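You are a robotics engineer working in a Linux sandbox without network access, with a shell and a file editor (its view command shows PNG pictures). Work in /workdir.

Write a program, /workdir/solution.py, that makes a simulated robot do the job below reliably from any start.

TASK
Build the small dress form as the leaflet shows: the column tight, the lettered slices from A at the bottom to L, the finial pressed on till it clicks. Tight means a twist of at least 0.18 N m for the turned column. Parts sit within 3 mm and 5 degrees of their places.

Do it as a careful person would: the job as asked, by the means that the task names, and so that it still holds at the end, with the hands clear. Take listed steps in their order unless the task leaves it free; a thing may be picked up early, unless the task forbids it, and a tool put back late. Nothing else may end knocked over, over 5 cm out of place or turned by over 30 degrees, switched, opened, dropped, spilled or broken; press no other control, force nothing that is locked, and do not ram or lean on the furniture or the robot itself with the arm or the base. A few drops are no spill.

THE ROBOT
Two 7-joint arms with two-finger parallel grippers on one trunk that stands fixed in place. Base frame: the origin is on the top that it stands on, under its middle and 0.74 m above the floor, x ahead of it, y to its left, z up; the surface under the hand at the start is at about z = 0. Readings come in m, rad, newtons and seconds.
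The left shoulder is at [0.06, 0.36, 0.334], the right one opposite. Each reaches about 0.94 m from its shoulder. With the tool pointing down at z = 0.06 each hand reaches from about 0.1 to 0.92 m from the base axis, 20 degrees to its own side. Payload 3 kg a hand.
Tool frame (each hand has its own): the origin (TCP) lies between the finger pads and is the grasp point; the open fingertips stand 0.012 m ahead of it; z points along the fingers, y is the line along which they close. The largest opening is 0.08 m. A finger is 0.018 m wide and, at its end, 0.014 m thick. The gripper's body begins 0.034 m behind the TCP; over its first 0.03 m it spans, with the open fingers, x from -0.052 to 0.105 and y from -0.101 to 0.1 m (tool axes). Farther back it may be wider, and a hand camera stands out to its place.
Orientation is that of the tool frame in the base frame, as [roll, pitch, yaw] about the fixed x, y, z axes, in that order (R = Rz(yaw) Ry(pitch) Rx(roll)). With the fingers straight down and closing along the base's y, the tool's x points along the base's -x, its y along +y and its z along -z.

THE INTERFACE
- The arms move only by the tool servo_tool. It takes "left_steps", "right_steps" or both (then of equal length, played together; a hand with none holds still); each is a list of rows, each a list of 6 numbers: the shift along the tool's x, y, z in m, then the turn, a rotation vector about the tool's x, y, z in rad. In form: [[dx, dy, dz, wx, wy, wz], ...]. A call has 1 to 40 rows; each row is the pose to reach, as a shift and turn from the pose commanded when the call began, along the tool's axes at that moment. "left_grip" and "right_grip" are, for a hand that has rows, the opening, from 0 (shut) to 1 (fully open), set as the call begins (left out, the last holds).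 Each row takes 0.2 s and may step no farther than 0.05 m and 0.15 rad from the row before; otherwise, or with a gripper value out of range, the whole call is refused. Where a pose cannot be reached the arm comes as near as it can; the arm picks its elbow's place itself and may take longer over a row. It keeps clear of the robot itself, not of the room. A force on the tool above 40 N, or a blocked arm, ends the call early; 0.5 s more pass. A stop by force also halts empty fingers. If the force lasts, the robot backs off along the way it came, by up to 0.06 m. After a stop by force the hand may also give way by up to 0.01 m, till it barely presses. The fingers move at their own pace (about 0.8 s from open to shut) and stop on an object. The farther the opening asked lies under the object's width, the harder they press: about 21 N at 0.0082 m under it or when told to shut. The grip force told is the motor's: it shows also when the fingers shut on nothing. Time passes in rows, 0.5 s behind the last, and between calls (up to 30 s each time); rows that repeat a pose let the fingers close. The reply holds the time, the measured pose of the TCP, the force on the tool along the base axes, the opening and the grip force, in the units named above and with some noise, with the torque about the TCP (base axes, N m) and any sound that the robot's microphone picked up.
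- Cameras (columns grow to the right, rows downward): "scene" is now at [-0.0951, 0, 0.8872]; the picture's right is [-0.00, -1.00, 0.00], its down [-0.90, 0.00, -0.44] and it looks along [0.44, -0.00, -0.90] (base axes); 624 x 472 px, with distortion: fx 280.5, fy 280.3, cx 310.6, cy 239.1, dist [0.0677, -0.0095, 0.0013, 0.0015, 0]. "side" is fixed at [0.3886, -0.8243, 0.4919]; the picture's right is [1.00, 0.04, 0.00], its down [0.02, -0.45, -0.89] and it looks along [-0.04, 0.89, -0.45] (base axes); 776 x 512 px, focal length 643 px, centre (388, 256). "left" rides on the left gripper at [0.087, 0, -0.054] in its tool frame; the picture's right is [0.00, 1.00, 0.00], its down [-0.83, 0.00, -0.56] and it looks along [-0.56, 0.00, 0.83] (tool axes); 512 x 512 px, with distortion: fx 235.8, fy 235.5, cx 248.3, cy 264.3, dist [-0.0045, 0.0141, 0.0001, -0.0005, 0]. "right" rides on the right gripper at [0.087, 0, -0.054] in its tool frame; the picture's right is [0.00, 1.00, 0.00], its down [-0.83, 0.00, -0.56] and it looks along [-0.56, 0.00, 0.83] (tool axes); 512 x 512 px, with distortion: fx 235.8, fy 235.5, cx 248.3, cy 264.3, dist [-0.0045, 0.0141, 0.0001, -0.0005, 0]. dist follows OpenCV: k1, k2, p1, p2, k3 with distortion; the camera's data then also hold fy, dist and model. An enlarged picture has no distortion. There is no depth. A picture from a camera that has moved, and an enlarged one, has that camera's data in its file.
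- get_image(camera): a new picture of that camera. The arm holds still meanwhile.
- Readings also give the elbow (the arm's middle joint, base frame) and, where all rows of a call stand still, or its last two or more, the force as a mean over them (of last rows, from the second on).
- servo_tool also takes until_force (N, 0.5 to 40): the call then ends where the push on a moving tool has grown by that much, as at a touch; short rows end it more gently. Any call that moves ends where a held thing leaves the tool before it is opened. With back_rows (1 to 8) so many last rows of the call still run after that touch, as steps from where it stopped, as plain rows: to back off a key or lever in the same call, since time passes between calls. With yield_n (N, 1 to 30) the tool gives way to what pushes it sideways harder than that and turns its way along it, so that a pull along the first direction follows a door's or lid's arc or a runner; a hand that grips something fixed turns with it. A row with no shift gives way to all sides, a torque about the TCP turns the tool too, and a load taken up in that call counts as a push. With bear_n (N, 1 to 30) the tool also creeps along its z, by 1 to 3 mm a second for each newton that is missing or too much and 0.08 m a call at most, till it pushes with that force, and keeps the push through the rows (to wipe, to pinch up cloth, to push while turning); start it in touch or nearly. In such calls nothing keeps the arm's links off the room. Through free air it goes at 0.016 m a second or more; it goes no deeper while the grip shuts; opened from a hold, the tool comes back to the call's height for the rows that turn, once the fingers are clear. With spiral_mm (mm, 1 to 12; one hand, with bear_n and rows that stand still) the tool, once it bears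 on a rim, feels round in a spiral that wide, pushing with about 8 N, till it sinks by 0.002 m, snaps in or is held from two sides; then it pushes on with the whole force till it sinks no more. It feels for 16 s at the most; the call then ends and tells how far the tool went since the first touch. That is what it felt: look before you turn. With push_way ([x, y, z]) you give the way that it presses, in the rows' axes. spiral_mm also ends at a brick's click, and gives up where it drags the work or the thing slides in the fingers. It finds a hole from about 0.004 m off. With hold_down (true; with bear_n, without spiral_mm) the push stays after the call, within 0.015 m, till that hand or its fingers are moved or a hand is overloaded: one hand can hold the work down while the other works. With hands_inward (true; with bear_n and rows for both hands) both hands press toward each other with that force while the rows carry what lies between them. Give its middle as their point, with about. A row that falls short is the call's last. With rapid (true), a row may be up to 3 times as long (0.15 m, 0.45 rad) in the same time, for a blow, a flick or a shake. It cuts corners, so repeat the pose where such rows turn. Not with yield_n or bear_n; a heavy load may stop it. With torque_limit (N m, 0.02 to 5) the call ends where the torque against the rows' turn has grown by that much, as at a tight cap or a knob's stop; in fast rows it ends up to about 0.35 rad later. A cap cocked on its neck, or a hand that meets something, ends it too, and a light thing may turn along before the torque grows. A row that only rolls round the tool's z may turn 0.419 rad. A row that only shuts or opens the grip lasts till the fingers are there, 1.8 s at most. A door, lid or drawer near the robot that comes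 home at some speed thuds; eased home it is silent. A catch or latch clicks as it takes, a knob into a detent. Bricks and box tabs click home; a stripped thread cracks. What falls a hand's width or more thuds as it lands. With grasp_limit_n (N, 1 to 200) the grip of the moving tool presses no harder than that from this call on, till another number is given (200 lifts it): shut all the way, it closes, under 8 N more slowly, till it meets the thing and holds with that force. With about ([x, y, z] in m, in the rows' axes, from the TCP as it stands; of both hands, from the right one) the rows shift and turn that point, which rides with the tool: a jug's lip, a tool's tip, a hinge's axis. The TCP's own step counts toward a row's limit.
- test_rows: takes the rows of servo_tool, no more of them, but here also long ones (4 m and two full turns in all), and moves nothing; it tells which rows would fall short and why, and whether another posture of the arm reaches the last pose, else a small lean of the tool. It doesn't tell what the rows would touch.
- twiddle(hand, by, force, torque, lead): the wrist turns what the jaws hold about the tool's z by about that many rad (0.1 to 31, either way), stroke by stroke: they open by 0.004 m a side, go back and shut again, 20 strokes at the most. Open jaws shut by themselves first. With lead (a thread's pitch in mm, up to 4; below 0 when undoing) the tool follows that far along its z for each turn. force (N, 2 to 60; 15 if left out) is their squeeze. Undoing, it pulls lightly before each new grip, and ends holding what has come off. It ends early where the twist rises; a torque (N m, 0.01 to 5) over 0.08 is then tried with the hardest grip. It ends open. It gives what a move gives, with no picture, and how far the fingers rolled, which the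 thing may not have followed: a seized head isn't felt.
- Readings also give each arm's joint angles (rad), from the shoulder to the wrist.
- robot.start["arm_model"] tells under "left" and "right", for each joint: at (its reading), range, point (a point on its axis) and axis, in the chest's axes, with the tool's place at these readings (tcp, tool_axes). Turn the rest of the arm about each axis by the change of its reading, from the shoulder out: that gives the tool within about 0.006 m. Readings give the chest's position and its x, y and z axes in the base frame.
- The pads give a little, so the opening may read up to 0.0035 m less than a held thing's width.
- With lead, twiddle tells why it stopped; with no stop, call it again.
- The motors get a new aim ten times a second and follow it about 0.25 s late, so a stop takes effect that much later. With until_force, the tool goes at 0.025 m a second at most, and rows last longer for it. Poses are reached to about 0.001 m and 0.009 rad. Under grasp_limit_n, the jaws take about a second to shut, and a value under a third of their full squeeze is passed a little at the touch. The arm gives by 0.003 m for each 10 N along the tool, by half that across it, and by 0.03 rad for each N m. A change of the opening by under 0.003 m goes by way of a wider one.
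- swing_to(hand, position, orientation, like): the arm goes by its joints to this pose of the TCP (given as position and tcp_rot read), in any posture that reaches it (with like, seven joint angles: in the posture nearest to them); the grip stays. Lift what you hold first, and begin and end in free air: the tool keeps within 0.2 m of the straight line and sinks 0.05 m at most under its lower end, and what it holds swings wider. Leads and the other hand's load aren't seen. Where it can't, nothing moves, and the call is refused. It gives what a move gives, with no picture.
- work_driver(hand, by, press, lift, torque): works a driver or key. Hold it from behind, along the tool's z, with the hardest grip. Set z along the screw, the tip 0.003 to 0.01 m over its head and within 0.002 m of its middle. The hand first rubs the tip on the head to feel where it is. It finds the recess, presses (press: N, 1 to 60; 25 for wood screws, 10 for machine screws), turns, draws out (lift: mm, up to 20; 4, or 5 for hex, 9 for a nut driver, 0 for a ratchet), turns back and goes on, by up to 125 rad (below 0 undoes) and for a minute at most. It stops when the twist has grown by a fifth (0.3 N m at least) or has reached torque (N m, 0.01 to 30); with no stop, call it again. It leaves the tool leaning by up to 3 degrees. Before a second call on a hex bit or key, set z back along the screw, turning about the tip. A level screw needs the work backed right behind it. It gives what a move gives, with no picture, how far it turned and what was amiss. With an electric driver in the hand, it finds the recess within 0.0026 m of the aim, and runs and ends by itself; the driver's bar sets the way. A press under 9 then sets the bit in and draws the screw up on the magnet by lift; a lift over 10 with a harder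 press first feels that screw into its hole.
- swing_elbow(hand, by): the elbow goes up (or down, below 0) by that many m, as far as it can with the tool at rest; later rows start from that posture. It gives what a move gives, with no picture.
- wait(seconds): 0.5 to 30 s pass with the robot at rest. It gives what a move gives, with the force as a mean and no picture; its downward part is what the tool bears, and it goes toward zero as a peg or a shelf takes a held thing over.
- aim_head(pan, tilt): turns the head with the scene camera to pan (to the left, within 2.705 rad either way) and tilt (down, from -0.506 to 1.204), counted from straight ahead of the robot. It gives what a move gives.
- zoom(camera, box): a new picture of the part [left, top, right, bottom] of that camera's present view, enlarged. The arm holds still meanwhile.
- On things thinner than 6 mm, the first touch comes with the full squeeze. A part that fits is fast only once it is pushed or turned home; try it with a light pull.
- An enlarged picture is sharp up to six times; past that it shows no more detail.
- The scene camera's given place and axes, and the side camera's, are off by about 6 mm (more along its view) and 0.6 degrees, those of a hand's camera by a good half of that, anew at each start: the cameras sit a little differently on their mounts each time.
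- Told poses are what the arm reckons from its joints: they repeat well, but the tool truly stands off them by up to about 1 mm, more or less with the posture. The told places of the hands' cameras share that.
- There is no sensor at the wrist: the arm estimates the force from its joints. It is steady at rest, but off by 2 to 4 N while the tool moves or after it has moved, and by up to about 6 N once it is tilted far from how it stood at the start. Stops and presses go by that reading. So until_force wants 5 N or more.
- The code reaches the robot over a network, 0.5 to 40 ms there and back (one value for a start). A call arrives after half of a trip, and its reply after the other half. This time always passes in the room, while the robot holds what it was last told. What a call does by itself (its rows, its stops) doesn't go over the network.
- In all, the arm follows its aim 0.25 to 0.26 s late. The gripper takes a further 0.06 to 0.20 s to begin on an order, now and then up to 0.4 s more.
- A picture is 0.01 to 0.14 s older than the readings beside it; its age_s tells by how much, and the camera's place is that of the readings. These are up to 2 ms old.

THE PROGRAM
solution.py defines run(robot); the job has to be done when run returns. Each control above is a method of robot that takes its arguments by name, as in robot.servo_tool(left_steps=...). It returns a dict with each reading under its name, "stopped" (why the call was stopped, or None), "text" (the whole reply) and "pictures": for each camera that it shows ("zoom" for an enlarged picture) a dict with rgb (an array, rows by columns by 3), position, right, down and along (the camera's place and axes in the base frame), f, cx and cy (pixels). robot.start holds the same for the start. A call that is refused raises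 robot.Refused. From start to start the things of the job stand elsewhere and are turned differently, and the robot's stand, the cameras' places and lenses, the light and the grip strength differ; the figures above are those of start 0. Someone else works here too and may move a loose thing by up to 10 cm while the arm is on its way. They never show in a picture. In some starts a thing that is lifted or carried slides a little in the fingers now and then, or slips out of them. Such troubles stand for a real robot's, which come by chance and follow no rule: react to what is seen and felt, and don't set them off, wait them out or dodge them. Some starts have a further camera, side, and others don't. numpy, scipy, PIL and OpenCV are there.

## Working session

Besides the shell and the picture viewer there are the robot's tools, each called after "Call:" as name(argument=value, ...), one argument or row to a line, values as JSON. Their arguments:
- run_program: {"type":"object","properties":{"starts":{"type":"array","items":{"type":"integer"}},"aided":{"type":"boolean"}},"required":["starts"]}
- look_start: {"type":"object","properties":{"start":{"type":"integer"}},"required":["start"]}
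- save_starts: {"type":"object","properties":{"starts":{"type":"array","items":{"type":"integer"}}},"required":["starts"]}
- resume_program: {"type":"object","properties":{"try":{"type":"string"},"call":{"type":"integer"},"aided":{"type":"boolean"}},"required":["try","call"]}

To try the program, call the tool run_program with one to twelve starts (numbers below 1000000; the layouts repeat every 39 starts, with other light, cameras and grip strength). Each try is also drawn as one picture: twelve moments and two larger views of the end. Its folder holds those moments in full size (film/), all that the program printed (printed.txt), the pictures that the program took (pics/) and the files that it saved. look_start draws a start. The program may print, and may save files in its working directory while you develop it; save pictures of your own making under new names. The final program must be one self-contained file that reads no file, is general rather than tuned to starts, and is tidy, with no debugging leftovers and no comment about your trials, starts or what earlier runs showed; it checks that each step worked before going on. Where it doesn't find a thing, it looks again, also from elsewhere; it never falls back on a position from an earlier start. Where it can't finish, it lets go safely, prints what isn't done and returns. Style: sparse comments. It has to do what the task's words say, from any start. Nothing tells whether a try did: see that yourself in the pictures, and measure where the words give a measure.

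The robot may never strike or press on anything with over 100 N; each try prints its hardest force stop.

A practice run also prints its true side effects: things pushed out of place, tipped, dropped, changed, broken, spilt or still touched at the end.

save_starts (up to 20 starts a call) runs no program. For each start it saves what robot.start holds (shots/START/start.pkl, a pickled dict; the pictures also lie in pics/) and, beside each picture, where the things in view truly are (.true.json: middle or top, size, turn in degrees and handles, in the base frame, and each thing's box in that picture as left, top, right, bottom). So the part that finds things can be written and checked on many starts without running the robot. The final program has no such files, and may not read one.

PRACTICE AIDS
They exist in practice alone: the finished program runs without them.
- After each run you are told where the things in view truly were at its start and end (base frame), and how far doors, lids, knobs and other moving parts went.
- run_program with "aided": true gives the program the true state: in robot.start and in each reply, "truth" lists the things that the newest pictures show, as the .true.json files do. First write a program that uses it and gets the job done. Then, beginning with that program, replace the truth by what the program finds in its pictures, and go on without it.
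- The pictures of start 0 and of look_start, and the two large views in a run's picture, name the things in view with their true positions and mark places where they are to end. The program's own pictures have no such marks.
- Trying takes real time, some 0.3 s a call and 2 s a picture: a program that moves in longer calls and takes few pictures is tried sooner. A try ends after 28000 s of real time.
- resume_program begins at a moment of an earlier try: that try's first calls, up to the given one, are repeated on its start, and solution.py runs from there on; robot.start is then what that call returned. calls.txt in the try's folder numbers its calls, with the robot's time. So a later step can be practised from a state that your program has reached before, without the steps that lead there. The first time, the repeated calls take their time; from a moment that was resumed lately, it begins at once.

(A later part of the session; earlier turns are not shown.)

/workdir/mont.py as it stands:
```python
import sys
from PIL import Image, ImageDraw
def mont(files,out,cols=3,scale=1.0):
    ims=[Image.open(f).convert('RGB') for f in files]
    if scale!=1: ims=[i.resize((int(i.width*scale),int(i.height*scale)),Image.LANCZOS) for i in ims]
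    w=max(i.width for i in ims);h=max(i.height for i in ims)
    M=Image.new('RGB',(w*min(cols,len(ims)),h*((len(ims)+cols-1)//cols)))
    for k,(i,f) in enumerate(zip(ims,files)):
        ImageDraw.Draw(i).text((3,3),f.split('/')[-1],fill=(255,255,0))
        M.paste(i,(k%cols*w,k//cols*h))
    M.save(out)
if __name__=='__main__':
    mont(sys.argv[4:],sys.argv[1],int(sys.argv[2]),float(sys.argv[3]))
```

```bash
cd /workdir && cat src/d_view.py src/b_shape.py src/c_parts.py
```

```text
# ---------------------------------------------------------------- measuring in pictures

# How many pixels away edges are looked for, round by round, when a guess is poor.
FAR = (14, 10, 7, 4, 2.5, 2.5)


class View:
    """A picture without distortion, with the camera's told pose and its corrected pose T."""
    CHANNELS = np.array([[0.33, 0.34, 0.33], [1.2, -1.2, 0], [0.3, 0.3, -0.6]], np.float32)

    def __init__(self, picture, fix):
        self.rgb, self.f = np.asarray(picture["rgb"]), picture["f"]
        self.centre = np.array([picture["cx"], picture["cy"]])
        u, _, vt = np.linalg.svd(np.array([picture[k] for k in ("right", "down", "along")]).T)
        self.told = pose(picture["position"], u @ vt)
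        self.T = self.told @ fix
        self.size = np.array(self.rgb.shape[1::-1])
        self.blurs = {}

    @property
    def eye(self):
        return self.T[:3, 3]

    def pixels(self, local):
        return local[..., :2] / np.maximum(local[..., 2:], 1e-3) * self.f + self.centre

    def project(self, points):
        return self.pixels(apply(inv(self.T), points))

    def on_plane(self, uv, z):
        flat = (np.asarray(uv, float) - self.centre) / self.f
        ray = flat @ self.T[:3, :2].T + self.T[:3, 2]
        return self.eye + ray * ((z - self.eye[2]) / np.minimum(ray[..., 2:], -1e-3))

    def shows(self, uv, border=3):
        return np.all((uv > border) & (uv < self.size - 1 - border), -1)

    def scale(self, point):
        """Pixels per metre at this point."""
        return self.f / max(apply(inv(self.T), point)[2], 0.01)

    def tones(self, blur):
        if blur not in self.blurs:
            self.blurs[blur] = cv2.GaussianBlur(cv2.transform(self.rgb.astype(np.float32), self.CHANNELS), (0, 0), blur)
        return self.blurs[blur]


def sample(image, uv):
    uv = uv.astype(np.float32)
    return cv2.remap(image, uv[..., 0], uv[..., 1], cv2.INTER_LINEAR, borderMode=cv2.BORDER_REPLICATE)


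def outline(view, shape, T, hidden=None):
    """A part's visible edge points, their pixels and their normals in the picture."""
    points, ways = shape.edges(apply(inv(T), view.eye))
    uv = view.project(apply(T, points))
    keep = view.shows(uv)
    if hidden is not None:
        keep &= ~hidden(apply(T, points), view.eye)
    along = unit(view.project(apply(T, points + 1e-4 * ways)) - uv)
    return points[keep], uv[keep], (along[:, ::-1] * [1, -1])[keep]


def snap(view, uv, normals, reach, blur):
    """For each point, the offset along its normal to the likeliest edge, and that edge's weight."""
    steps = np.arange(-reach - 1.5, reach + 1.51, 0.5)
    line = uv[:, None] + normals[:, None] * steps[:, None]
    along = normals[:, None, ::-1] * [1, -1]
    tones = sum(sample(view.tones(blur), line + along * t) for t in (-1.6, 0, 1.6)) / 3
    slope, steps = norm(tones[:, 2:] - tones[:, :-2]), steps[1:-1]
    left, mid, right = slope[:, :-2], slope[:, 1:-1], slope[:, 2:]
    merit = np.where((mid >= left) & (mid > right), mid ** 0.7, 0) * np.exp(-(steps[1:-1] / reach) ** 2)
    i, k = np.arange(len(uv)), merit.argmax(1)
    bend = np.minimum(left[i, k] - 2 * mid[i, k] + right[i, k], -1e-6)
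    offset = steps[1:-1][k] + np.clip(0.25 * (left[i, k] - right[i, k]) / bend, -0.5, 0.5)
    strength = np.where(merit[i, k] > 0, mid[i, k] * blur, 0)
    return offset, strength ** 2 / (strength ** 2 + 9)


def slide(view, shape, T, span, turns=(0,), hidden=None):
    """Shifts and turns a part on its level to where the picture's edges suit it best."""
    points, _, normals = outline(view, shape, T, hidden)
    if len(points) < 20:
        return T, 0.0
    every = 1 + len(points) // 160
    points, normals = points[::every], normals[::every]
    scale = view.scale(T[:3, 3])
    count = int(np.clip(span * scale / 2, 2, 9))
    blur = int(np.clip(round(0.45 * span * scale / count), 1, 5))
    ticks = np.linspace(-span, span, 2 * count + 1)
    offsets = grid(ticks, ticks, [0])
    best = (T, 0.0)
    for turn in turns:
        turned = pose(T[:3, 3], (spin(turn) @ T)[:3, :3])
        uv = view.project(apply(turned, points) + offsets[:, None])
        step = norm(sample(view.tones(blur), uv + blur * normals) - sample(view.tones(blur), uv - blur * normals))
        score = np.mean(step / (step + 12), 1)
        if score.max() > best[1]:
            best = (pose(offsets[score.argmax()]) @ turned, score.max())
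    return best


def fit(view, shape, T, slack, frame=None, hidden=None, reaches=FAR[2:]):
    """Refines a pose on the picture's edges; also gives the share of the edges that agree.

    slack is how far the pose is expected to be off along and about the axes of frame."""
    frame = pose(T[:3, 3]) if frame is None else frame
    local, stiffness, x = inv(frame) @ T, np.asarray(slack, float) ** -2, np.zeros(6)
    scale = view.scale(T[:3, 3])

    def moved(change):
        result = frame @ pose(change[:3], change[3:]) @ local
        return result @ spin(-yaw_of(inv(T) @ result)) if shape.round else result

    for reach in reaches:
        points, uv, normals = outline(view, shape, moved(x), hidden)
        if len(points) < 20:
            return T, 0.0
        offset, weight = snap(view, uv, normals, reach, 1 if scale < 4500 else 1.5)
        slopes = np.stack([np.sum((view.project(apply(moved(x + d), points)) - uv) * normals, 1)
                           for d in 1e-5 * np.eye(6)], 1) * 1e5
        step = np.zeros(6)
        for width in reach * np.array([1, 0.7, 0.5, 0.4, 0.4]):
            w = weight / (1 + ((offset - slopes @ step) / width) ** 2) ** 2
            w *= 40 / len(w) / max(0.4, 0.08 * MM * scale) ** 2
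            step = np.linalg.solve(slopes.T * w @ slopes + np.diag(stiffness), slopes.T @ (w * offset) - stiffness * x)
        x += step
    return moved(x), float(np.mean(weight * np.exp(-((offset - slopes @ step) / max(1, 0.25 * MM * scale)) ** 2)))


def search(view, shape, guesses, span, slack, frame=None, hidden=None):
    """The best fit that any of the rough guesses leads to."""
    small_turns = (0,) if shape.round else (-0.12, -0.06, 0, 0.06, 0.12) if len(guesses) < 9 else (-0.1, 0.1)
    slid = sorted((slide(view, shape, T, span, small_turns, hidden) for T in guesses), key=lambda guess: -guess[1])[:10]
    starts = [slide(view, shape, T, span / 4, small_turns, hidden)[0] if span > 0.015 else T for T, _ in slid]
    tries = [(T, FAR) for T in [guesses[0]] + starts] + [(T, FAR[3:]) for T in (guesses[0], starts[0])]
    return max((fit(view, shape, T, slack, frame, hidden, reaches) for T, reaches in tries), key=lambda result: result[1])


def hues(view, known):
    """Redness, blueness and brightness of each pixel against the green table; known parts count as table."""
    image = np.log(cv2.GaussianBlur(view.rgb.astype(np.float32), (0, 0), 0.8) + 6)
    image = np.dstack([image[..., 0] - image[..., 1], image[..., 2] - image[..., 1], image[..., 1]])
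    dullness = image[..., :2].max(-1)
    image -= np.median(image[dullness <= np.percentile(dullness, 18)], 0)
    for name, T in known.items():
        for solid in SHAPES[name].solids:
            uv = view.project(apply(T, solid.rings().reshape(-1, 3)))
            hull = cv2.convexHull(np.clip(uv, -2000, 2000).round().astype(np.int32))
            cv2.fillPoly(image, [hull], (0, 0, 0))
            cv2.polylines(image, [hull], True, (0, 0, 0), 5)
    return image


def is_table(hue):
    return (abs(hue[..., 0]) < 0.09) & (abs(hue[..., 1]) < 0.11)


def disc(radius):
    return cv2.getStructuringElement(cv2.MORPH_ELLIPSE, (2 * radius + 1, 2 * radius + 1))


def bare_table(view, known):
    """A mask of the table's pixels. Black things mirror its hue, but are much darker than it."""
    hue = hues(view, known)
    green, light = is_table(hue).astype(np.float32), hue[..., 2]
    around = cv2.GaussianBlur(light * green, (0, 0), 20) / (cv2.GaussianBlur(green, (0, 0), 20) + 1e-3)
    mask = cv2.morphologyEx((green * (light > around - 0.45)).astype(np.uint8), cv2.MORPH_OPEN, disc(2))
    return cv2.morphologyEx(mask, cv2.MORPH_CLOSE, disc(2))


def patches(view, known, foot=None):
    """Patches on the table or the foot that may be further parts: colour, area, middle, and way of the long axis."""
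    cell, corner = 1.5 * MM, np.array([-0.1, -0.9, 0.01])
    plane = corner + grid(np.arange(640), np.arange(1400), [0]).reshape(640, 1400, 3) * cell
    uv = view.project(plane)
    hue, seen = sample(hues(view, known), uv), view.shows(uv, 0)
    red, blue, light = np.moveaxis(hue, -1, 0)
    black = (red > 0.1) & (red < 0.32) & (blue > 0.03) & (light < -0.1)
    backdrop = is_table(hue) & seen
    if foot is not None:
        backdrop |= black & (norm(plane - foot[:3, 3]) < 0.08)

    def filled(mask):
        mask = cv2.morphologyEx((mask & seen).astype(np.uint8), cv2.MORPH_CLOSE, disc(1))
        holes = [c for c in cv2.findContours(mask, cv2.RETR_LIST, cv2.CHAIN_APPROX_SIMPLE)[0] if cv2.contourArea(c) < 400]
        for hole in holes:
            cv2.fillPoly(mask, [hole], 1)
        return mask

    warm = filled(red - 0.8 * blue > 0.33)
    cores = cv2.erode(warm, disc(9))
    small = cv2.morphologyEx(warm & ~cv2.dilate(cores, disc(12)), cv2.MORPH_OPEN, disc(3))
    dark = cv2.erode(filled(black), disc(24))
    found = []
    for mask, rim in ((cores, 9), (small, 0), (dark, 24)):
        _, labels, boxes, _ = cv2.connectedComponentsWithStats(mask)
        for label, (left, top, width, height, area) in enumerate(boxes[1:], 1):
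            pad = rim + 10
            origin = np.maximum([top - pad, left - pad], 0)
            window = np.s_[origin[0]:top + height + pad, origin[1]:left + width + pad]
            blob = (labels[window] == label).astype(np.uint8)
            around = cv2.dilate(blob, disc(rim + 8)) > cv2.dilate(blob, disc(rim + 4))
            if area > 2500 or backdrop[window][around].mean() < 0.3:
                continue
            r, b, _ = np.median(hue[window][blob > 0], 0)
            colour = ("black" if mask is dark else "red" if r > 0.85 and b > -0.4 else "brass" if b < -0.45
                      else "brown" if r > 0.43 else "tan")
            cells = np.argwhere(blob)
            axis = np.linalg.svd(cells - cells.mean(0), full_matrices=False)[2][0]
            size = cv2.dilate(blob, disc(rim)).sum() * cell ** 2
            found.append((colour, size, corner[:2] + (origin + cells.mean(0)) * cell, np.arctan2(axis[1], axis[0])))
    return found


ROUGH = (0.01, 0.01, 0.002, 0.004, 0.004, 0.3)


def footprint(shape):
    return cv2.contourArea((shape.body.curve * shape.body.profile[:, 0].max() / MM).astype(np.float32)) * MM ** 2


def alike(colour, other):
    return colour == other or {colour, other} == {"tan", "brown"}


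def may_be(name, patch):
    colour, size = patch[:2]
    shape = SHAPES[name]
    largest = footprint(shape) + 2 * shape.radius * shape.seat * 1.2
    return alike(colour, shape.colour) and 0.4 * footprint(shape) < size < 1.35 * largest


def identify(view, patch, names):
    """Fits the named parts to a patch: name -> (pose, agreement)."""
    _, _, middle, axis = patch
    guesses = []
    for name in names:
        shape = SHAPES[name]
        place = view.on_plane(view.project(np.r_[middle, 0.01]), min(shape.seat * 0.6, 0.03))
        for yaw in (0,) if shape.round else (axis, axis + np.pi):
            turns = (0,) if shape.round else (-0.16, -0.08, 0, 0.08, 0.16)
            guesses.append((name,) + slide(view, shape, shift(*place[:2]) @ spin(yaw), 7 * MM, turns))
    found = {}
    for name, T, _ in sorted(guesses, key=lambda guess: -guess[2])[:4]:
        T, agreement = fit(view, SHAPES[name], T, ROUGH, reaches=FAR[3:])
        if agreement > found.get(name, (T, 0))[1]:
            found[name] = (T, agreement)
    return found


# ---------------------------------------------------------------- shapes of the parts

class Solid:
    """An outline swept upward along a profile of (scale, height) pairs; lengths in mm."""
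    SIDES = 64

    def __init__(self, profile, outline=(1, 1, 1, 2), x=0.0):
        self.half, self.front, self.back, self.power = outline
        self.profile = np.array(profile, float) * MM
        self.at = np.array([x * MM, 0.0])
        angles = np.arange(self.SIDES + 1) * 2 * np.pi / self.SIDES
        rays = np.c_[np.cos(angles) * self.half, np.sin(angles) * (self.front + self.back) / 2]
        self.curve = rays / self.gauge(rays)[:, None]
        self.tangent = unit(self.curve[np.r_[1:self.SIDES + 1, 1]] - self.curve[np.r_[-2, :self.SIDES]])

    def gauge(self, xy):
        depth = np.where(xy[..., 1] < 0, self.front, self.back)
        return (abs(xy[..., 0] / self.half) ** self.power + abs(xy[..., 1] / depth) ** self.power) ** (1 / self.power)

    def surface(self, level, side):
        level, side = np.broadcast_arrays(level, side)
        scale, z = (np.interp(level, np.arange(len(self.profile)), c) for c in self.profile.T)
        x, y = (np.interp(side, np.arange(self.SIDES + 1), c) for c in self.curve.T)
        return np.stack([self.at[0] + scale * x, scale * y, z], -1)

    def rings(self):
        return self.surface(np.arange(len(self.profile))[:, None], np.arange(self.SIDES + 1))

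    def holds(self, points):
        scale, z = self.profile.T
        inside = (points[..., 2] > z[0]) & (points[..., 2] < z[-1])
        p = points[inside]
        inside[inside] = self.gauge(p[:, :2] - self.at) < 0.995 * np.interp(p[:, 2], z, scale)
        return inside

    def edges(self, eye):
        """Level, side and direction of points on the rims and the silhouette as seen from eye."""
        rings = self.rings()
        along = np.c_[self.tangent, np.zeros(self.SIDES + 1)]
        rise = np.diff(rings, axis=0)
        cap = np.broadcast_to([0.0, 0.0, 1.0], (1,) + along.shape)
        normals = np.concatenate([-cap, unit(np.cross(along, rise)), cap])
        sight = unit(eye - rings)
        below, above = np.sum(normals[:-1] * sight, -1), np.sum(normals[1:] * sight, -1)
        sharp = np.sum(np.cross(normals[1:], normals[:-1]) * along, -1) > 0.8
        level, side = np.nonzero(((below * above < 0) | (sharp & (below > 0.12) & (above > 0.12)))[:, :-1])
        stride = np.clip(np.round(1.2 * MM / norm(rings[:, 1] - rings[:, 0])), 1, 6).astype(int)
        keep = side % stride[level] == 0
        found = [(level[keep], side[keep], along[side[keep]])]
        for k, s in zip(*np.nonzero(above[:-1, :-1] * above[:-1, 1:] < 0)):
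            n = int(norm(rise[k, s]) / (1.3 * MM))
            share = above[k, s] / (above[k, s] - above[k, s + 1])
            found.append((k + (np.arange(n) + 0.5) / max(n, 1), np.full(n, s + share), np.tile(unit(rise[k, s]), (n, 1))))
        return [np.concatenate(column) for column in zip(*found)]


class Shape:
    """A part: its solids, the lines on its top face, and the height at which the next part sits."""

    def __init__(self, colour, solids, marks=(), bevel=0.0):
        self.colour, self.solids, self.body = colour, solids, solids[0]
        self.rim = self.body.profile[-1, 1]
        self.seat = self.rim + bevel * MM
        self.height = max(s.profile[-1, 1] for s in solids)
        self.round, self.flat = self.body.half == 1, self.rim < 0.015
        self.radius = self.body.half * self.body.profile[:, 0].max()
        self.points = np.concatenate([s.rings()[:, :-1:4].reshape(-1, 3) for s in solids])
        self.bands = [np.r_[a, b][::2] for s in solids for a, b in zip(s.rings(), s.rings()[1:])]
        self.marks = [np.c_[np.reshape(m, (-1, 2)) * MM, np.full(np.size(m) // 2, self.rim)] for m in marks]
        points, ways = [np.zeros((0, 3))], [np.zeros((0, 3))]
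        for mark in self.marks:
            for a, b in zip(mark, np.roll(mark, -1, 0)):
                n = max(1, int(norm(b - a) / (1.3 * MM)))
                points.append(a + (b - a) * ((np.arange(n) + 1) / (n + 1))[:, None])
                ways.append(np.tile(unit(b - a), (n, 1)))
        self.mark_edges = np.concatenate(points), np.concatenate(ways)

    def footing(self, T):
        """The place under the part's middle, level with its lowest point."""
        return np.r_[apply(T, (0, 0, self.seat / 2))[:2], apply(T, self.points)[:, 2].min()]

    def resting(self, place, turn):
        return pose(place - self.footing(turn)) @ turn

    def hides(self, points, eye):
        steps = (0.8 + 0.6 * np.arange(44) + 0.04 * np.arange(44) ** 2) * MM
        steps = steps + np.maximum(norm(points) - norm(self.points).max(), 0)[:, None]
        trail = points[:, None] + unit(eye - points)[:, None] * steps[..., None]
        return np.any([s.holds(trail).any(1) for s in self.solids], 0)

    def edges(self, eye):
        found = [self.mark_edges]
        for solid in self.solids:
            level, side, ways = solid.edges(eye)
            found.append((solid.surface(level, side), ways))
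        points, ways = (np.concatenate(column) for column in zip(*found))
        seen = ~self.hides(points, eye)
        return points[seen], ways[seen]


def circle(radius):
    angles = np.arange(24) * np.pi / 12
    return radius * np.c_[np.cos(angles), np.sin(angles)]


# Outlines of the printed letters on the slices' tops: x, y pairs in tenths of a mm.
LETTERS = {
    "A": [[-81, -134, -20, 33, 20, 34, 80, -134, 47, -134, 32, -91, -32, -92, -47, -134],
          [-25, -66, 25, -66, 0, 8]],
    "B": [[-68, -134, -68, 33, 25, 33, 55, 25, 69, 7, 71, -15, 62, -35, 41, -45, 64, -52, 78, -70, 80, -95, 72,
           -117, 51, -129, 28, -134],
          [-34, -109, 32, -108, 46, -96, 46, -77, 40, -65, 26, -58, -34, -58],
          [-35, -34, 25, -34, 37, -22, 36, -3, 29, 4, 15, 8, -34, 8]],
    "C": [[-24, -134, -54, -119, -71, -95, -78, -60, -75, -16, -59, 12, -33, 29, 8, 35, 42, 29, 66, 12, 79, -12,
           49, -19, 36, -1, 19, 8, -4, 9, -23, 3, -36, -10, -43, -30, -44, -56, -40, -81, -27, -102, -5, -111, 17,
           -111, 35, -103, 52, -80, 81, -91, 64, -116, 35, -133, 9, -137]],
    "D": [[-71, -134, -72, 33, 4, 32, 30, 26, 52, 12, 69, -9, 77, -42, 73, -77, 59, -105, 39, -123, 12, -133],
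          [-39, -110, 6, -108, 24, -98, 38, -80, 44, -52, 41, -28, 32, -10, 15, 3, -7, 9, -39, 8]],
    "E": [[-67, -136, -68, 38, 69, 38, 70, 10, -33, 11, -32, -34, 61, -35, 61, -62, -33, -62, -32, -109, 74, -109,
           74, -137]],
    "F": [[-57, -140, -58, 33, 70, 33, 69, 7, -23, 7, -23, -50, 67, -50, 67, -76, -23, -76, -23, -141]],
    "G": [[-34, -125, -59, -108, -74, -79, -76, -38, -68, -8, -50, 14, -25, 26, 13, 30, 44, 21, 63, 5, 71, -10, 44,
           -18, 32, -4, 15, 5, -4, 5, -20, 1, -34, -11, -44, -30, -45, -70, -35, -92, -15, -105, 23, -105, 47, -95,
           47, -69, 9, -69, 10, -46, 74, -47, 75, -55, 75, -106, 53, -120, 25, -129, -6, -130]],
    "H": [[-70, -136, -71, -125, -70, 31, -38, 31, -38, -35, -27, -37, 37, -37, 39, -22, 39, 31, 71, 31, 71, -136,
           44, -136, 38, -133, 39, -63, -38, -63, -38, -136]],
    "I": [[-18, -139, -19, 35, 17, 35, 17, -139]],
    "J": [[-34, -135, -53, -121, -64, -93, -31, -88, -20, -110, -1, -114, 14, -108, 20, -92, 20, 8, -14, 8, -15,
           34, 53, 34, 53, -92, 47, -115, 34, -130, 14, -138, -9, -140]],
    "K": [[-72, -134, -73, 32, -39, 33, -39, -44, 38, 33, 77, 33, 7, -37, 84, -134, 44, -134, -16, -56, -39, -73,
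           -39, -134]],
    "L": [[-112, -88, -240, -87, -241, 86, -206, 86, -206, -61, -112, -61]],
}
# Half length, depth to the front and depth to the back of the oval plates, in mm.
OVALS = {"hip": (41, 24, 27), "A": (43, 26, 29), "B": (43.5, 26, 30.5), "C": (42, 25.5, 28.5), "D": (38.5, 24, 25),
         "E": (34, 22.5, 21), "F": (30, 21, 18.5), "G": (32, 23, 19.5), "H": (35, 27, 21.5), "I": (37.5, 33, 23),
         "J": (39.5, 29, 24), "K": (44.5, 21.5, 22.5), "L": (31, 15.5, 18)}


def peg(radius, base, top, x=0.0, bevel=1.15):
    return Solid([(radius, base), (radius, top - 1.7 * bevel), (radius - bevel, top)], x=x)


def plate(name):
    top = 13.5 if name == "hip" else 12.5
    pegs = [peg(5, top, top + 9.1)] if name == "L" else [peg(4.47, top, top + 7.2, 15), peg(2.97, top, top + 7.2, -15)]
    return Shape("brown" if name == "hip" else "tan", [Solid([(1, 0), (1, top)], OVALS[name] + (2.36,))] + pegs,
                 [np.array(line) / 10 for line in LETTERS.get(name, ())], bevel=0.5)


SHAPES = {
    "foot": Shape("black", [Solid([(57.8, 0), (57.8, 7), (56.8, 8.6), (43.2, 12.9), (29.6, 17.3), (16, 21.6)]),
                            peg(4, 21.6, 43.7, bevel=1)]),
    "collar": Shape("brass", [Solid([(14.4, 0), (15, 0.6), (15, 9.4), (14.4, 10)])], [circle(4.8)]),
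    "column": Shape("brown", [Solid([(13.2, 0), (13.6, 21.4), (9.4, 29.3), (8.4, 34.4), (13.6, 43.6), (13.6, 50)]),
                              peg(5, 50, 60)]),
    "neck": Shape("tan", [Solid([(14, 0), (12.5, 7), (12, 20)]), peg(3, 20, 38, bevel=0.8)]),
    "ring": Shape("red", [Solid([(12.9, 0), (13.5, 0.6), (13.5, 7.4), (12.9, 8)])], [circle(3.7)]),
    "finial": Shape("brown", [Solid([(7.1, 0), (8.5, 1.9), (8.5, 13), (7, 18.1), (2, 22.1)])]),
    **{name: plate(name) for name in OVALS},
}
```

```bash
cd /workdir && python3 mont.py /tmp/m.png 3 0.8 runs/031_start86/m00{5,6,7}_D.jpg runs/031_start86/m064_D.jpg runs/031_start80/m008_foot.jpg
```

```text
(no output)
```

View /tmp/m.png

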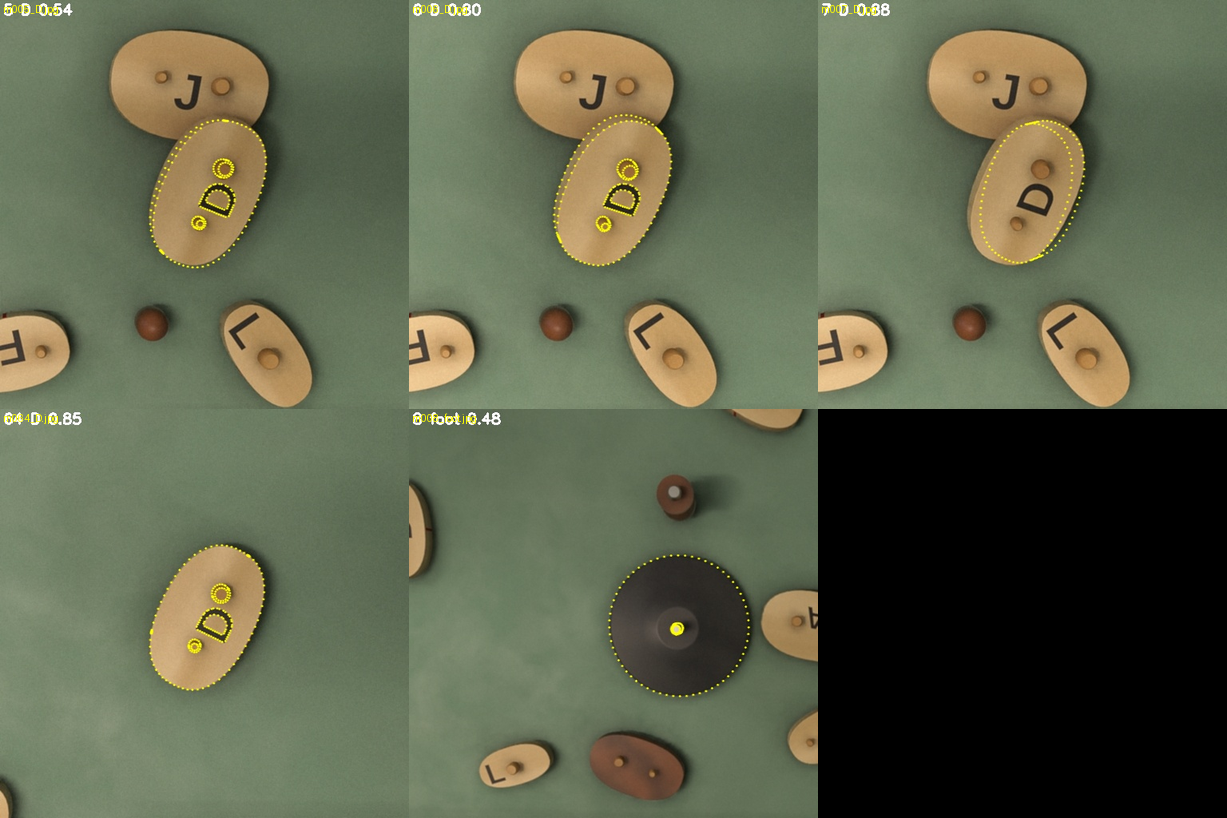

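```bash
cd /workdir && cat src/f_room.py src/g_grips.py
```

```text
# ---------------------------------------------------------------- room to move

Stop = namedtuple("Stop", "pose posture cost")
ROOMY = 0.05
LIFTS = (0, 0.02, 0.04, 0.07, 0.1, 0.14, 0.18, 0.22, 0.26, 0.3, 0.35)
BENDS = ((), (0.5,), (0.9,), (0.1,), (0.33, 0.67), (0.1, 0.5, 0.9))


class Relief:
    """The height of whatever stands on each cell of the table."""
    CELL, CORNER, SIZE = 4 * MM, np.array([-0.3, -1.1]), (330, 600)
    LEAFLET_SLOPE, LEAFLET_TOP, CLUTTER, WALL = 1.75, 0.275, 0.12, 2.0
    BOWL = np.array([(np.sin(a) * np.cos(b), np.sin(a) * np.sin(b), -np.cos(a))
                     for a in (0.6, 1.1, 1.55) for b in np.arange(10) * np.pi / 5 + a])

    def __init__(self, heights):
        self.heights = heights.astype(np.float32)

    @classmethod
    def cells(cls):
        return cls.CORNER + grid(*map(np.arange, cls.SIZE)).reshape(*cls.SIZE, 2) * cls.CELL

    @classmethod
    def robot_itself(cls, limbs):
        xy = cls.cells()
        x, y = np.moveaxis(xy, -1, 0)
        layers = [0.08 * (np.hypot(x, y) < 0.053), 0.112 * ((abs(x + 0.03) < 0.1) & (abs(y) < 0.029)),
                  cls.WALL * ((abs(x + 0.05) < 0.07) & (abs(y) < 0.025))]
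        for limb in limbs:
            layers.append(0.14 * (norm(xy - limb.shoulder[:2]) < 0.082))
            layers.append(0.14 * ((x < limb.shoulder[0]) & (abs(y - limb.shoulder[1]) < 0.1)))
        return np.max(layers, 0)

    @classmethod
    def flanks(cls, arms):
        return np.any([arm.side * cls.cells()[..., 1] > arm.flank for arm in arms], 0)

    @classmethod
    def unknown(cls, arms):
        return cls(np.maximum(cls.robot_itself(arms), np.where(cls.flanks(arms), cls.WALL, cls.LEAFLET_TOP)))

    @classmethod
    def from_views(cls, sights, arms):
        """All but the parts: other things as high as the views allow, the leaflets as slopes, the walls.

        Each sight is a view with the parts in it that are to count as bare table."""
        xy = cls.cells()
        views, masks = [view for view, _ in sights], [bare_table(*sight) for sight in sights]

        def clear(z):
            points, seen = np.dstack([xy, np.full(cls.SIZE, z)]), np.zeros(cls.SIZE, bool)
            for view, mask in zip(views, masks):
                uv, near = view.project(points), norm(points - view.eye) < 0.2 + 1.4 * view.eye[2]
                seen |= near & view.shows(uv) & (sample(mask, uv) > 0)
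            return seen

        _, labels, boxes, _ = cv2.connectedComponentsWithStats(cv2.morphologyEx(clear(0).astype(np.uint8), cv2.MORPH_OPEN, disc(1)))
        free = labels == 1 + boxes[1:, 4].argmax()
        x, y = np.moveaxis(xy, -1, 0)
        last = ndimage.grey_opening(ndimage.grey_closing(np.max(x * free, 0), 50), 25)
        last = np.where(last > 0.3, last, np.percentile(last[last > 0.3], 20))
        wall = np.maximum(ndimage.maximum_filter(last, 100), last.max() - 0.03) - 0.005
        robot = cls(cls.robot_itself(arms))
        taken = ~free & (x > 0.06) & (x < last - 0.012) & (robot.widened(0.02).heights == 0)
        taken = cv2.morphologyEx(taken.astype(np.uint8), cv2.MORPH_OPEN, np.ones((2, 2)))
        table = y[0, free.sum(0) * cls.CELL > 0.08]
        beyond = cls.flanks(arms) & ((y < table.min() + 0.03) | (y > table.max() - 0.03))
        heights = np.where((x > wall) | beyond, cls.WALL, np.clip((x - last) * cls.LEAFLET_SLOPE, 0, cls.LEAFLET_TOP))
        standing = taken > 0
        for z in np.r_[np.arange(0.01, 0.08, 0.005), np.arange(0.08, cls.CLUTTER + MM, 0.01)]:
            heights = np.maximum(heights, z * standing)
            standing = (cv2.dilate(standing.astype(np.uint8), disc(1)) & cv2.dilate(taken, disc(2)) > 0) & ~clear(z)
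        return cls(np.maximum(heights, robot.heights))

    def with_parts(self, parts, margin=0.0):
        heights = self.heights.copy()
        for name, T in parts.items():
            for band in SHAPES[name].bands:
                points = apply(T, band)
                cells = np.clip(((points[:, :2] - self.CORNER) / self.CELL).round().astype(np.int32), 9, np.array(self.SIZE) - 10)
                low, high = cells.min(0) - 9, cells.max(0) + 10
                stamp = np.zeros(high - low, np.uint8)
                cv2.fillPoly(stamp, [cv2.convexHull((cells - low)[:, ::-1].astype(np.int32))], 1)
                window = heights[low[0]:high[0], low[1]:high[1]]
                np.maximum(window, cv2.dilate(stamp, disc(round(margin / self.CELL))) * points[:, 2].max(), out=window)
        return Relief(heights)

    def widened(self, margin):
        return Relief(cv2.dilate(self.heights, disc(round(margin / self.CELL))))

    def at(self, points):
        i, j = (np.clip(((points[..., k] - self.CORNER[k]) / self.CELL + 0.5).astype(int), 0, self.SIZE[k] - 1) for k in (0, 1))
        return self.heights[i, j]

    def headroom(self, limb, postures, opening, load=None):
        """How far the hand, its load and the wrist could sink in each posture."""
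        hand = hand_points(round(opening, 3))
        points = hand if load is None else np.concatenate([hand, load])
        poses = limb.links(postures)[:, 6]
        wrist = limb.spheres(postures)[:, limb.WRIST, None] + limb.RADII[limb.WRIST, None, None] * self.BOWL
        wrist[..., 2] -= 0.018 * (wrist[..., 2] < 0.055)
        points = np.hstack([points @ poses[:, :3, :3].transpose(0, 2, 1) + poses[:, None, :3, 3], wrist.reshape(len(poses), -1, 3)])
        floor = self.at(points)
        # The robot keeps its hands well away from the bases of its arms.
        x, y, _ = np.moveaxis(points[:, :len(hand)], -1, 0)
        least = np.where(hand[:, 0] > 0.05, 0.097, 0.102)
        floor[np.nonzero(np.hypot(x - limb.shoulder[0], abs(y) - abs(limb.shoulder[1])) < least)] = 0.16
        return np.min(points[..., 2] - floor, 1)


def sweep(first, last):
    return np.linspace(first, last, 3 + int(abs(last - first).max() / 0.04))


class Router:
    """Finds ways for one arm, with its load, over the relief and past the other arm."""

    def __init__(self, arm, other, relief):
        self.arm, self.other, self.relief = arm, other, relief
        self.tight, self.roomy = (Relief(np.maximum(np.minimum(relief.widened(margin).heights, 0.32), relief.widened(wall).heights))
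                                  for margin, wall in ((0.012, 0), (0.02, 0.004)))
        self.load = None if arm.hold is None else apply(arm.hold.part, SHAPES[arm.hold.name].points)

    def room(self, postures):
        return np.minimum(self.arm.room(np.atleast_2d(postures), self.other, self.other.posture[None]), ROOMY)

    def free(self, postures):
        return self.roomy.headroom(self.arm, postures, self.arm.gap, self.load) > 0.012

    def stops_over(self, T, like):
        """Places in free air that a straight line joins to the pose."""
        arm, stops = self.arm, {}
        outward = T[:2, 3] - arm.shoulder[:2]
        easier = unit(outward) * np.sign(0.5 - norm(outward))
        for slant in ((0, 0), 0.4 * easier, easier, (0.7 * np.sign(0.35 - T[0, 3]), 0)):
            poses = np.array([pose(lift * np.r_[slant, 1]) @ T for lift in LIFTS])
            postures, strain = arm.postures(poses, like)
            clear = (self.relief.headroom(arm, postures, arm.gap, self.load) >= 0) | (norm(slant) == 0)
            open_way = np.logical_and.accumulate(np.r_[True, ((strain < 1.25) & clear)[1:]])
            least = np.minimum.accumulate(self.room(postures))
            costs = LIFTS + 0.01 * norm(slant) + 20 * (least[0] - least) + 0.2 * abs(postures[:, 2])
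            for k in np.flatnonzero(open_way & self.free(postures)):
                if k not in stops or costs[k] < stops[k].cost:
                    stops[k] = Stop(poses[k], postures[k], costs[k])
        return list(stops.values())

    def swing_cost(self, first, last):
        postures = sweep(first, last)
        places = self.arm.links(postures)[:, 6, :3, 3]
        direct = norm(np.cross(places - places[0], unit(places[-1] - places[0]))).max() < 0.16
        even = places[:, 2].min() > places[[0, -1], 2].min() - 0.04
        if not (direct and even and self.free(postures).all()):
            return np.inf
        rooms = self.room(postures)
        return 20 * (rooms[[0, -1]].min() - rooms.min())

    def via(self, start, end, share):
        arm = self.arm
        T = arm.links((start.posture + share * (end.posture - start.posture))[None])[0, 6]
        T[:3, 3] = np.r_[arm.shoulder[:2] + 0.36 * unit(T[:2, 3] - arm.shoulder[:2]), max(start.pose[2, 3], end.pose[2, 3])]
        postures, strain = arm.postures([T])
        return [Stop(T, postures[0], 0)] if strain[0] < 1 else []

    def route(self, goal):
        """The lowest clear way to goal: straight up or back, a few swings, straight in."""
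        starts, ends = self.stops_over(self.arm.now, self.arm.posture), self.stops_over(goal, None)
        ways = [(1.1 * start.cost + end.cost + 0.15 * len(bends), start, end, bends)
                for start, end, bends in itertools.product(starts, ends, BENDS)]
        lowest, best = np.inf, None
        for cost, start, end, bends in sorted(ways, key=lambda way: way[0]):
            if cost >= lowest:
                break
            stops = [start, *(stop for share in bends for stop in self.via(start, end, share)), end]
            for first, last in zip(stops, stops[1:]):
                cost += self.swing_cost(first.posture, last.posture) if cost < lowest else 0
            if cost < lowest:
                lowest, best = cost, stops
        if best is None:
            raise NoWay(f"the {self.arm.name} hand has no clear way")
        return best

    def swing(self, stop):
        """Goes on to a stop, if the way is clear from the posture that the arm has truly taken."""
        arm, postures = self.arm, sweep(self.arm.posture, stop.posture)
        if self.tight.headroom(arm, postures, arm.gap, self.load).min() < 0.005:
            log("   replan", arm.posture.round(2))  # DEV
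            return False
        try:
            arm.swing(stop.pose, stop.posture)
        except NoWay:
            log("   refused", show(stop.pose), stop.posture.round(2), self.room(np.linspace(arm.posture, stop.posture, 6)).round(3))  # DEV
            if self.room(stop.posture)[0] < ROOMY or abs(arm.posture - postures[0]).max() > 0.05:
                raise
            # Out of a tight place, rows may get through where a swing does not.
            arm.go(*arm.links(np.linspace(arm.posture, stop.posture, 12)[1:-1])[:, 6], stop.pose)
        return True


# ---------------------------------------------------------------- grips

# What a grip is good for; one that will do for mounting will also do for carrying.
SLIDE, CARRY, MOUNT = range(3)
# tool is the hand's pose in the part's frame.
Grip = namedtuple("Grip", "tool width opening cost use")
# part is the part's pose in the tool frame.
Hold = namedtuple("Hold", "name part width")
# A place to squeeze, with the fingertips' height over the part's bottom; lengths in mm.
Pinch = namedtuple("Pinch", "middle yaws tip width cost")
AROUND = np.arange(16) * np.pi / 8
LEANS = (0, 0.2, -0.2, 0.4, -0.4, -0.5, 0.6, -0.7, 0.85, 0.93, 1.0, 1.15)
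ROUND_PINCHES = {"collar": [(2, 30, 0)], "column": [(37.5, 27.2, 0), (12, 27.2, 1)], "neck": [(7.5, 24.8, 0), (12, 24.4, 1), (23, 6, 2.5)],
                 "ring": [(1.5, 27, 0)], "finial": [(2, 17, 0), (7, 17, 1), (10.5, 17, 2.5)]}
# Where a toppled round part is taken, in mm from its bottom.
WAISTS = {"collar": (5,), "column": (44, 19), "neck": (16.5,), "ring": (4,), "finial": (14,)}


def make_grip(tool, width, cost, use, aside=0.0):
    return Grip(tool @ shift(y=aside), width * MM, min(width * MM + 0.014 + 2 * abs(aside), OPEN), cost, use)


def tip_depth(lean):
    return TIP * np.cos(lean) + 0.009 * abs(np.sin(lean))


def tips_at(place, yaw, lean):
    """The tool's pose with the lowest edge of the fingertips at place."""
    ahead = max(TIP * abs(np.sin(lean)) - 0.009 * np.cos(lean), 0)
    return tool_pose(place + apply(spin(yaw), (np.sign(lean) * ahead, 0, tip_depth(lean))), yaw, lean)


def pinches(name):
    shape = SHAPES[name]
    if shape.round:
        return [Pinch((0, 0), AROUND, *pinch) for pinch in ROUND_PINCHES[name]]
    body, top, lengthwise = shape.body, shape.seat / MM + 0.7, (np.pi / 2, -np.pi / 2)
    found = [Pinch((0, (body.back - body.front) / 2), (0, np.pi), tip, body.front + body.back, cost)
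             for tip, cost in ((2, 0), (6.5, 1.5))]
    if body.half <= 35:
        found.append(Pinch((0, 0), lengthwise, 2, 2 * body.half, 1))
    if name == "L":
        return found + [Pinch((0, 0), AROUND, top, 10, 3)]
    return found + [Pinch((0.75, 0), lengthwise, top, 37.4, 3), Pinch((15, 0), AROUND, top, 9, 4), Pinch((-15, 0), AROUND, top, 6, 5)]


@functools.lru_cache(None)
def upright_grips(name):
    found = []
    for pinch in pinches(name):
        for yaw, lean in itertools.product(pinch.yaws, LEANS):
            tool, cost = tips_at(np.r_[pinch.middle, pinch.tip] * MM, yaw, lean), pinch.cost + 2 * abs(lean)
            found.append(make_grip(tool, pinch.width, cost, MOUNT if pinch.cost < 2 else CARRY))
            if not SHAPES[name].flat and pinch.tip <= 12:
                # With the hand to one side, a closing finger pushes the part to the middle.
                found += [make_grip(tool, pinch.width, cost + 3, CARRY, aside) for aside in (0.021, -0.021)]
    return found


def face_down(shape):
    return pose((0, 0, shape.rim), (0, np.pi, 0))


@functools.lru_cache(None)
def touches(name, overturned):
    """Ways to lay both fingertips, or one of them, on a flat part's upper face."""
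    shape, found = SHAPES[name], []
    for yaw, lean, inward, side in itertools.product(AROUND, (0, 0.4, -0.4, -0.6, 0.8, 1.0), (0, 0.65), (0, 1, -1)):
        back = np.sign(lean) * spin(yaw)[:2, 0]
        spot = back * inward * shape.body.profile[-1, 0] / max(shape.body.gauge(back), 1e-6)
        tool = tips_at(np.r_[spot, shape.rim], yaw, lean) @ shift(y=side * (OPEN / 2 + 0.006))
        if lean or side:
            found.append(Grip(face_down(shape) @ tool if overturned else tool, 0, OPEN * abs(side),
                              abs(lean) + inward + 0.5 * abs(side), SLIDE))
    return found


@functools.lru_cache(None)
def toppled_grips(name):
    """Grips for a part on its side or on its face. The more one leans, the farther it can turn the part."""
    shape, on_side, found = SHAPES[name], pose(turn=(0, -np.pi / 2, 0)), []
    for side, lean in itertools.product((0, 1), LEANS):
        cost = 4 - 3 * abs(lean - 0.18)
        if shape.round:
            width = pinches(name)[0].width
            height = max(0.003 + tip_depth(lean) - width * MM / 2, 0)
            found += [make_grip(on_side @ tool_pose((waist * MM, 0, height), side * np.pi, lean), width, cost, CARRY)
                      for waist in WAISTS[name]]
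            by_the_ends = on_side @ tool_pose((shape.height / 2, 0, height), (side + 0.5) * np.pi, lean)
            found.append(make_grip(by_the_ends, shape.height / MM, 5 + abs(lean), CARRY))
        else:
            found += [make_grip(face_down(shape) @ tips_at(np.r_[pinch.middle, pinch.tip] * MM, pinch.yaws[side], lean),
                                pinch.width, cost + pinch.cost, CARRY) for pinch in pinches(name) if pinch.cost < 2]
            by_the_edge = tips_at((0, 0, np.ptp(shape.points[:, 1]) - 0.009), side * np.pi, lean)
            found += [make_grip(inv(shape.resting(0, pose(turn=(roll, 0, 0)))) @ by_the_edge, shape.rim / MM, 4 + abs(lean), CARRY)
                      for roll in (np.pi / 2, -np.pi / 2)]
    return found


def grips(name, T):
    """The ways to take a part that lies at T."""
    return toppled_grips(name) if toppled(T) else upright_grips(name)
```

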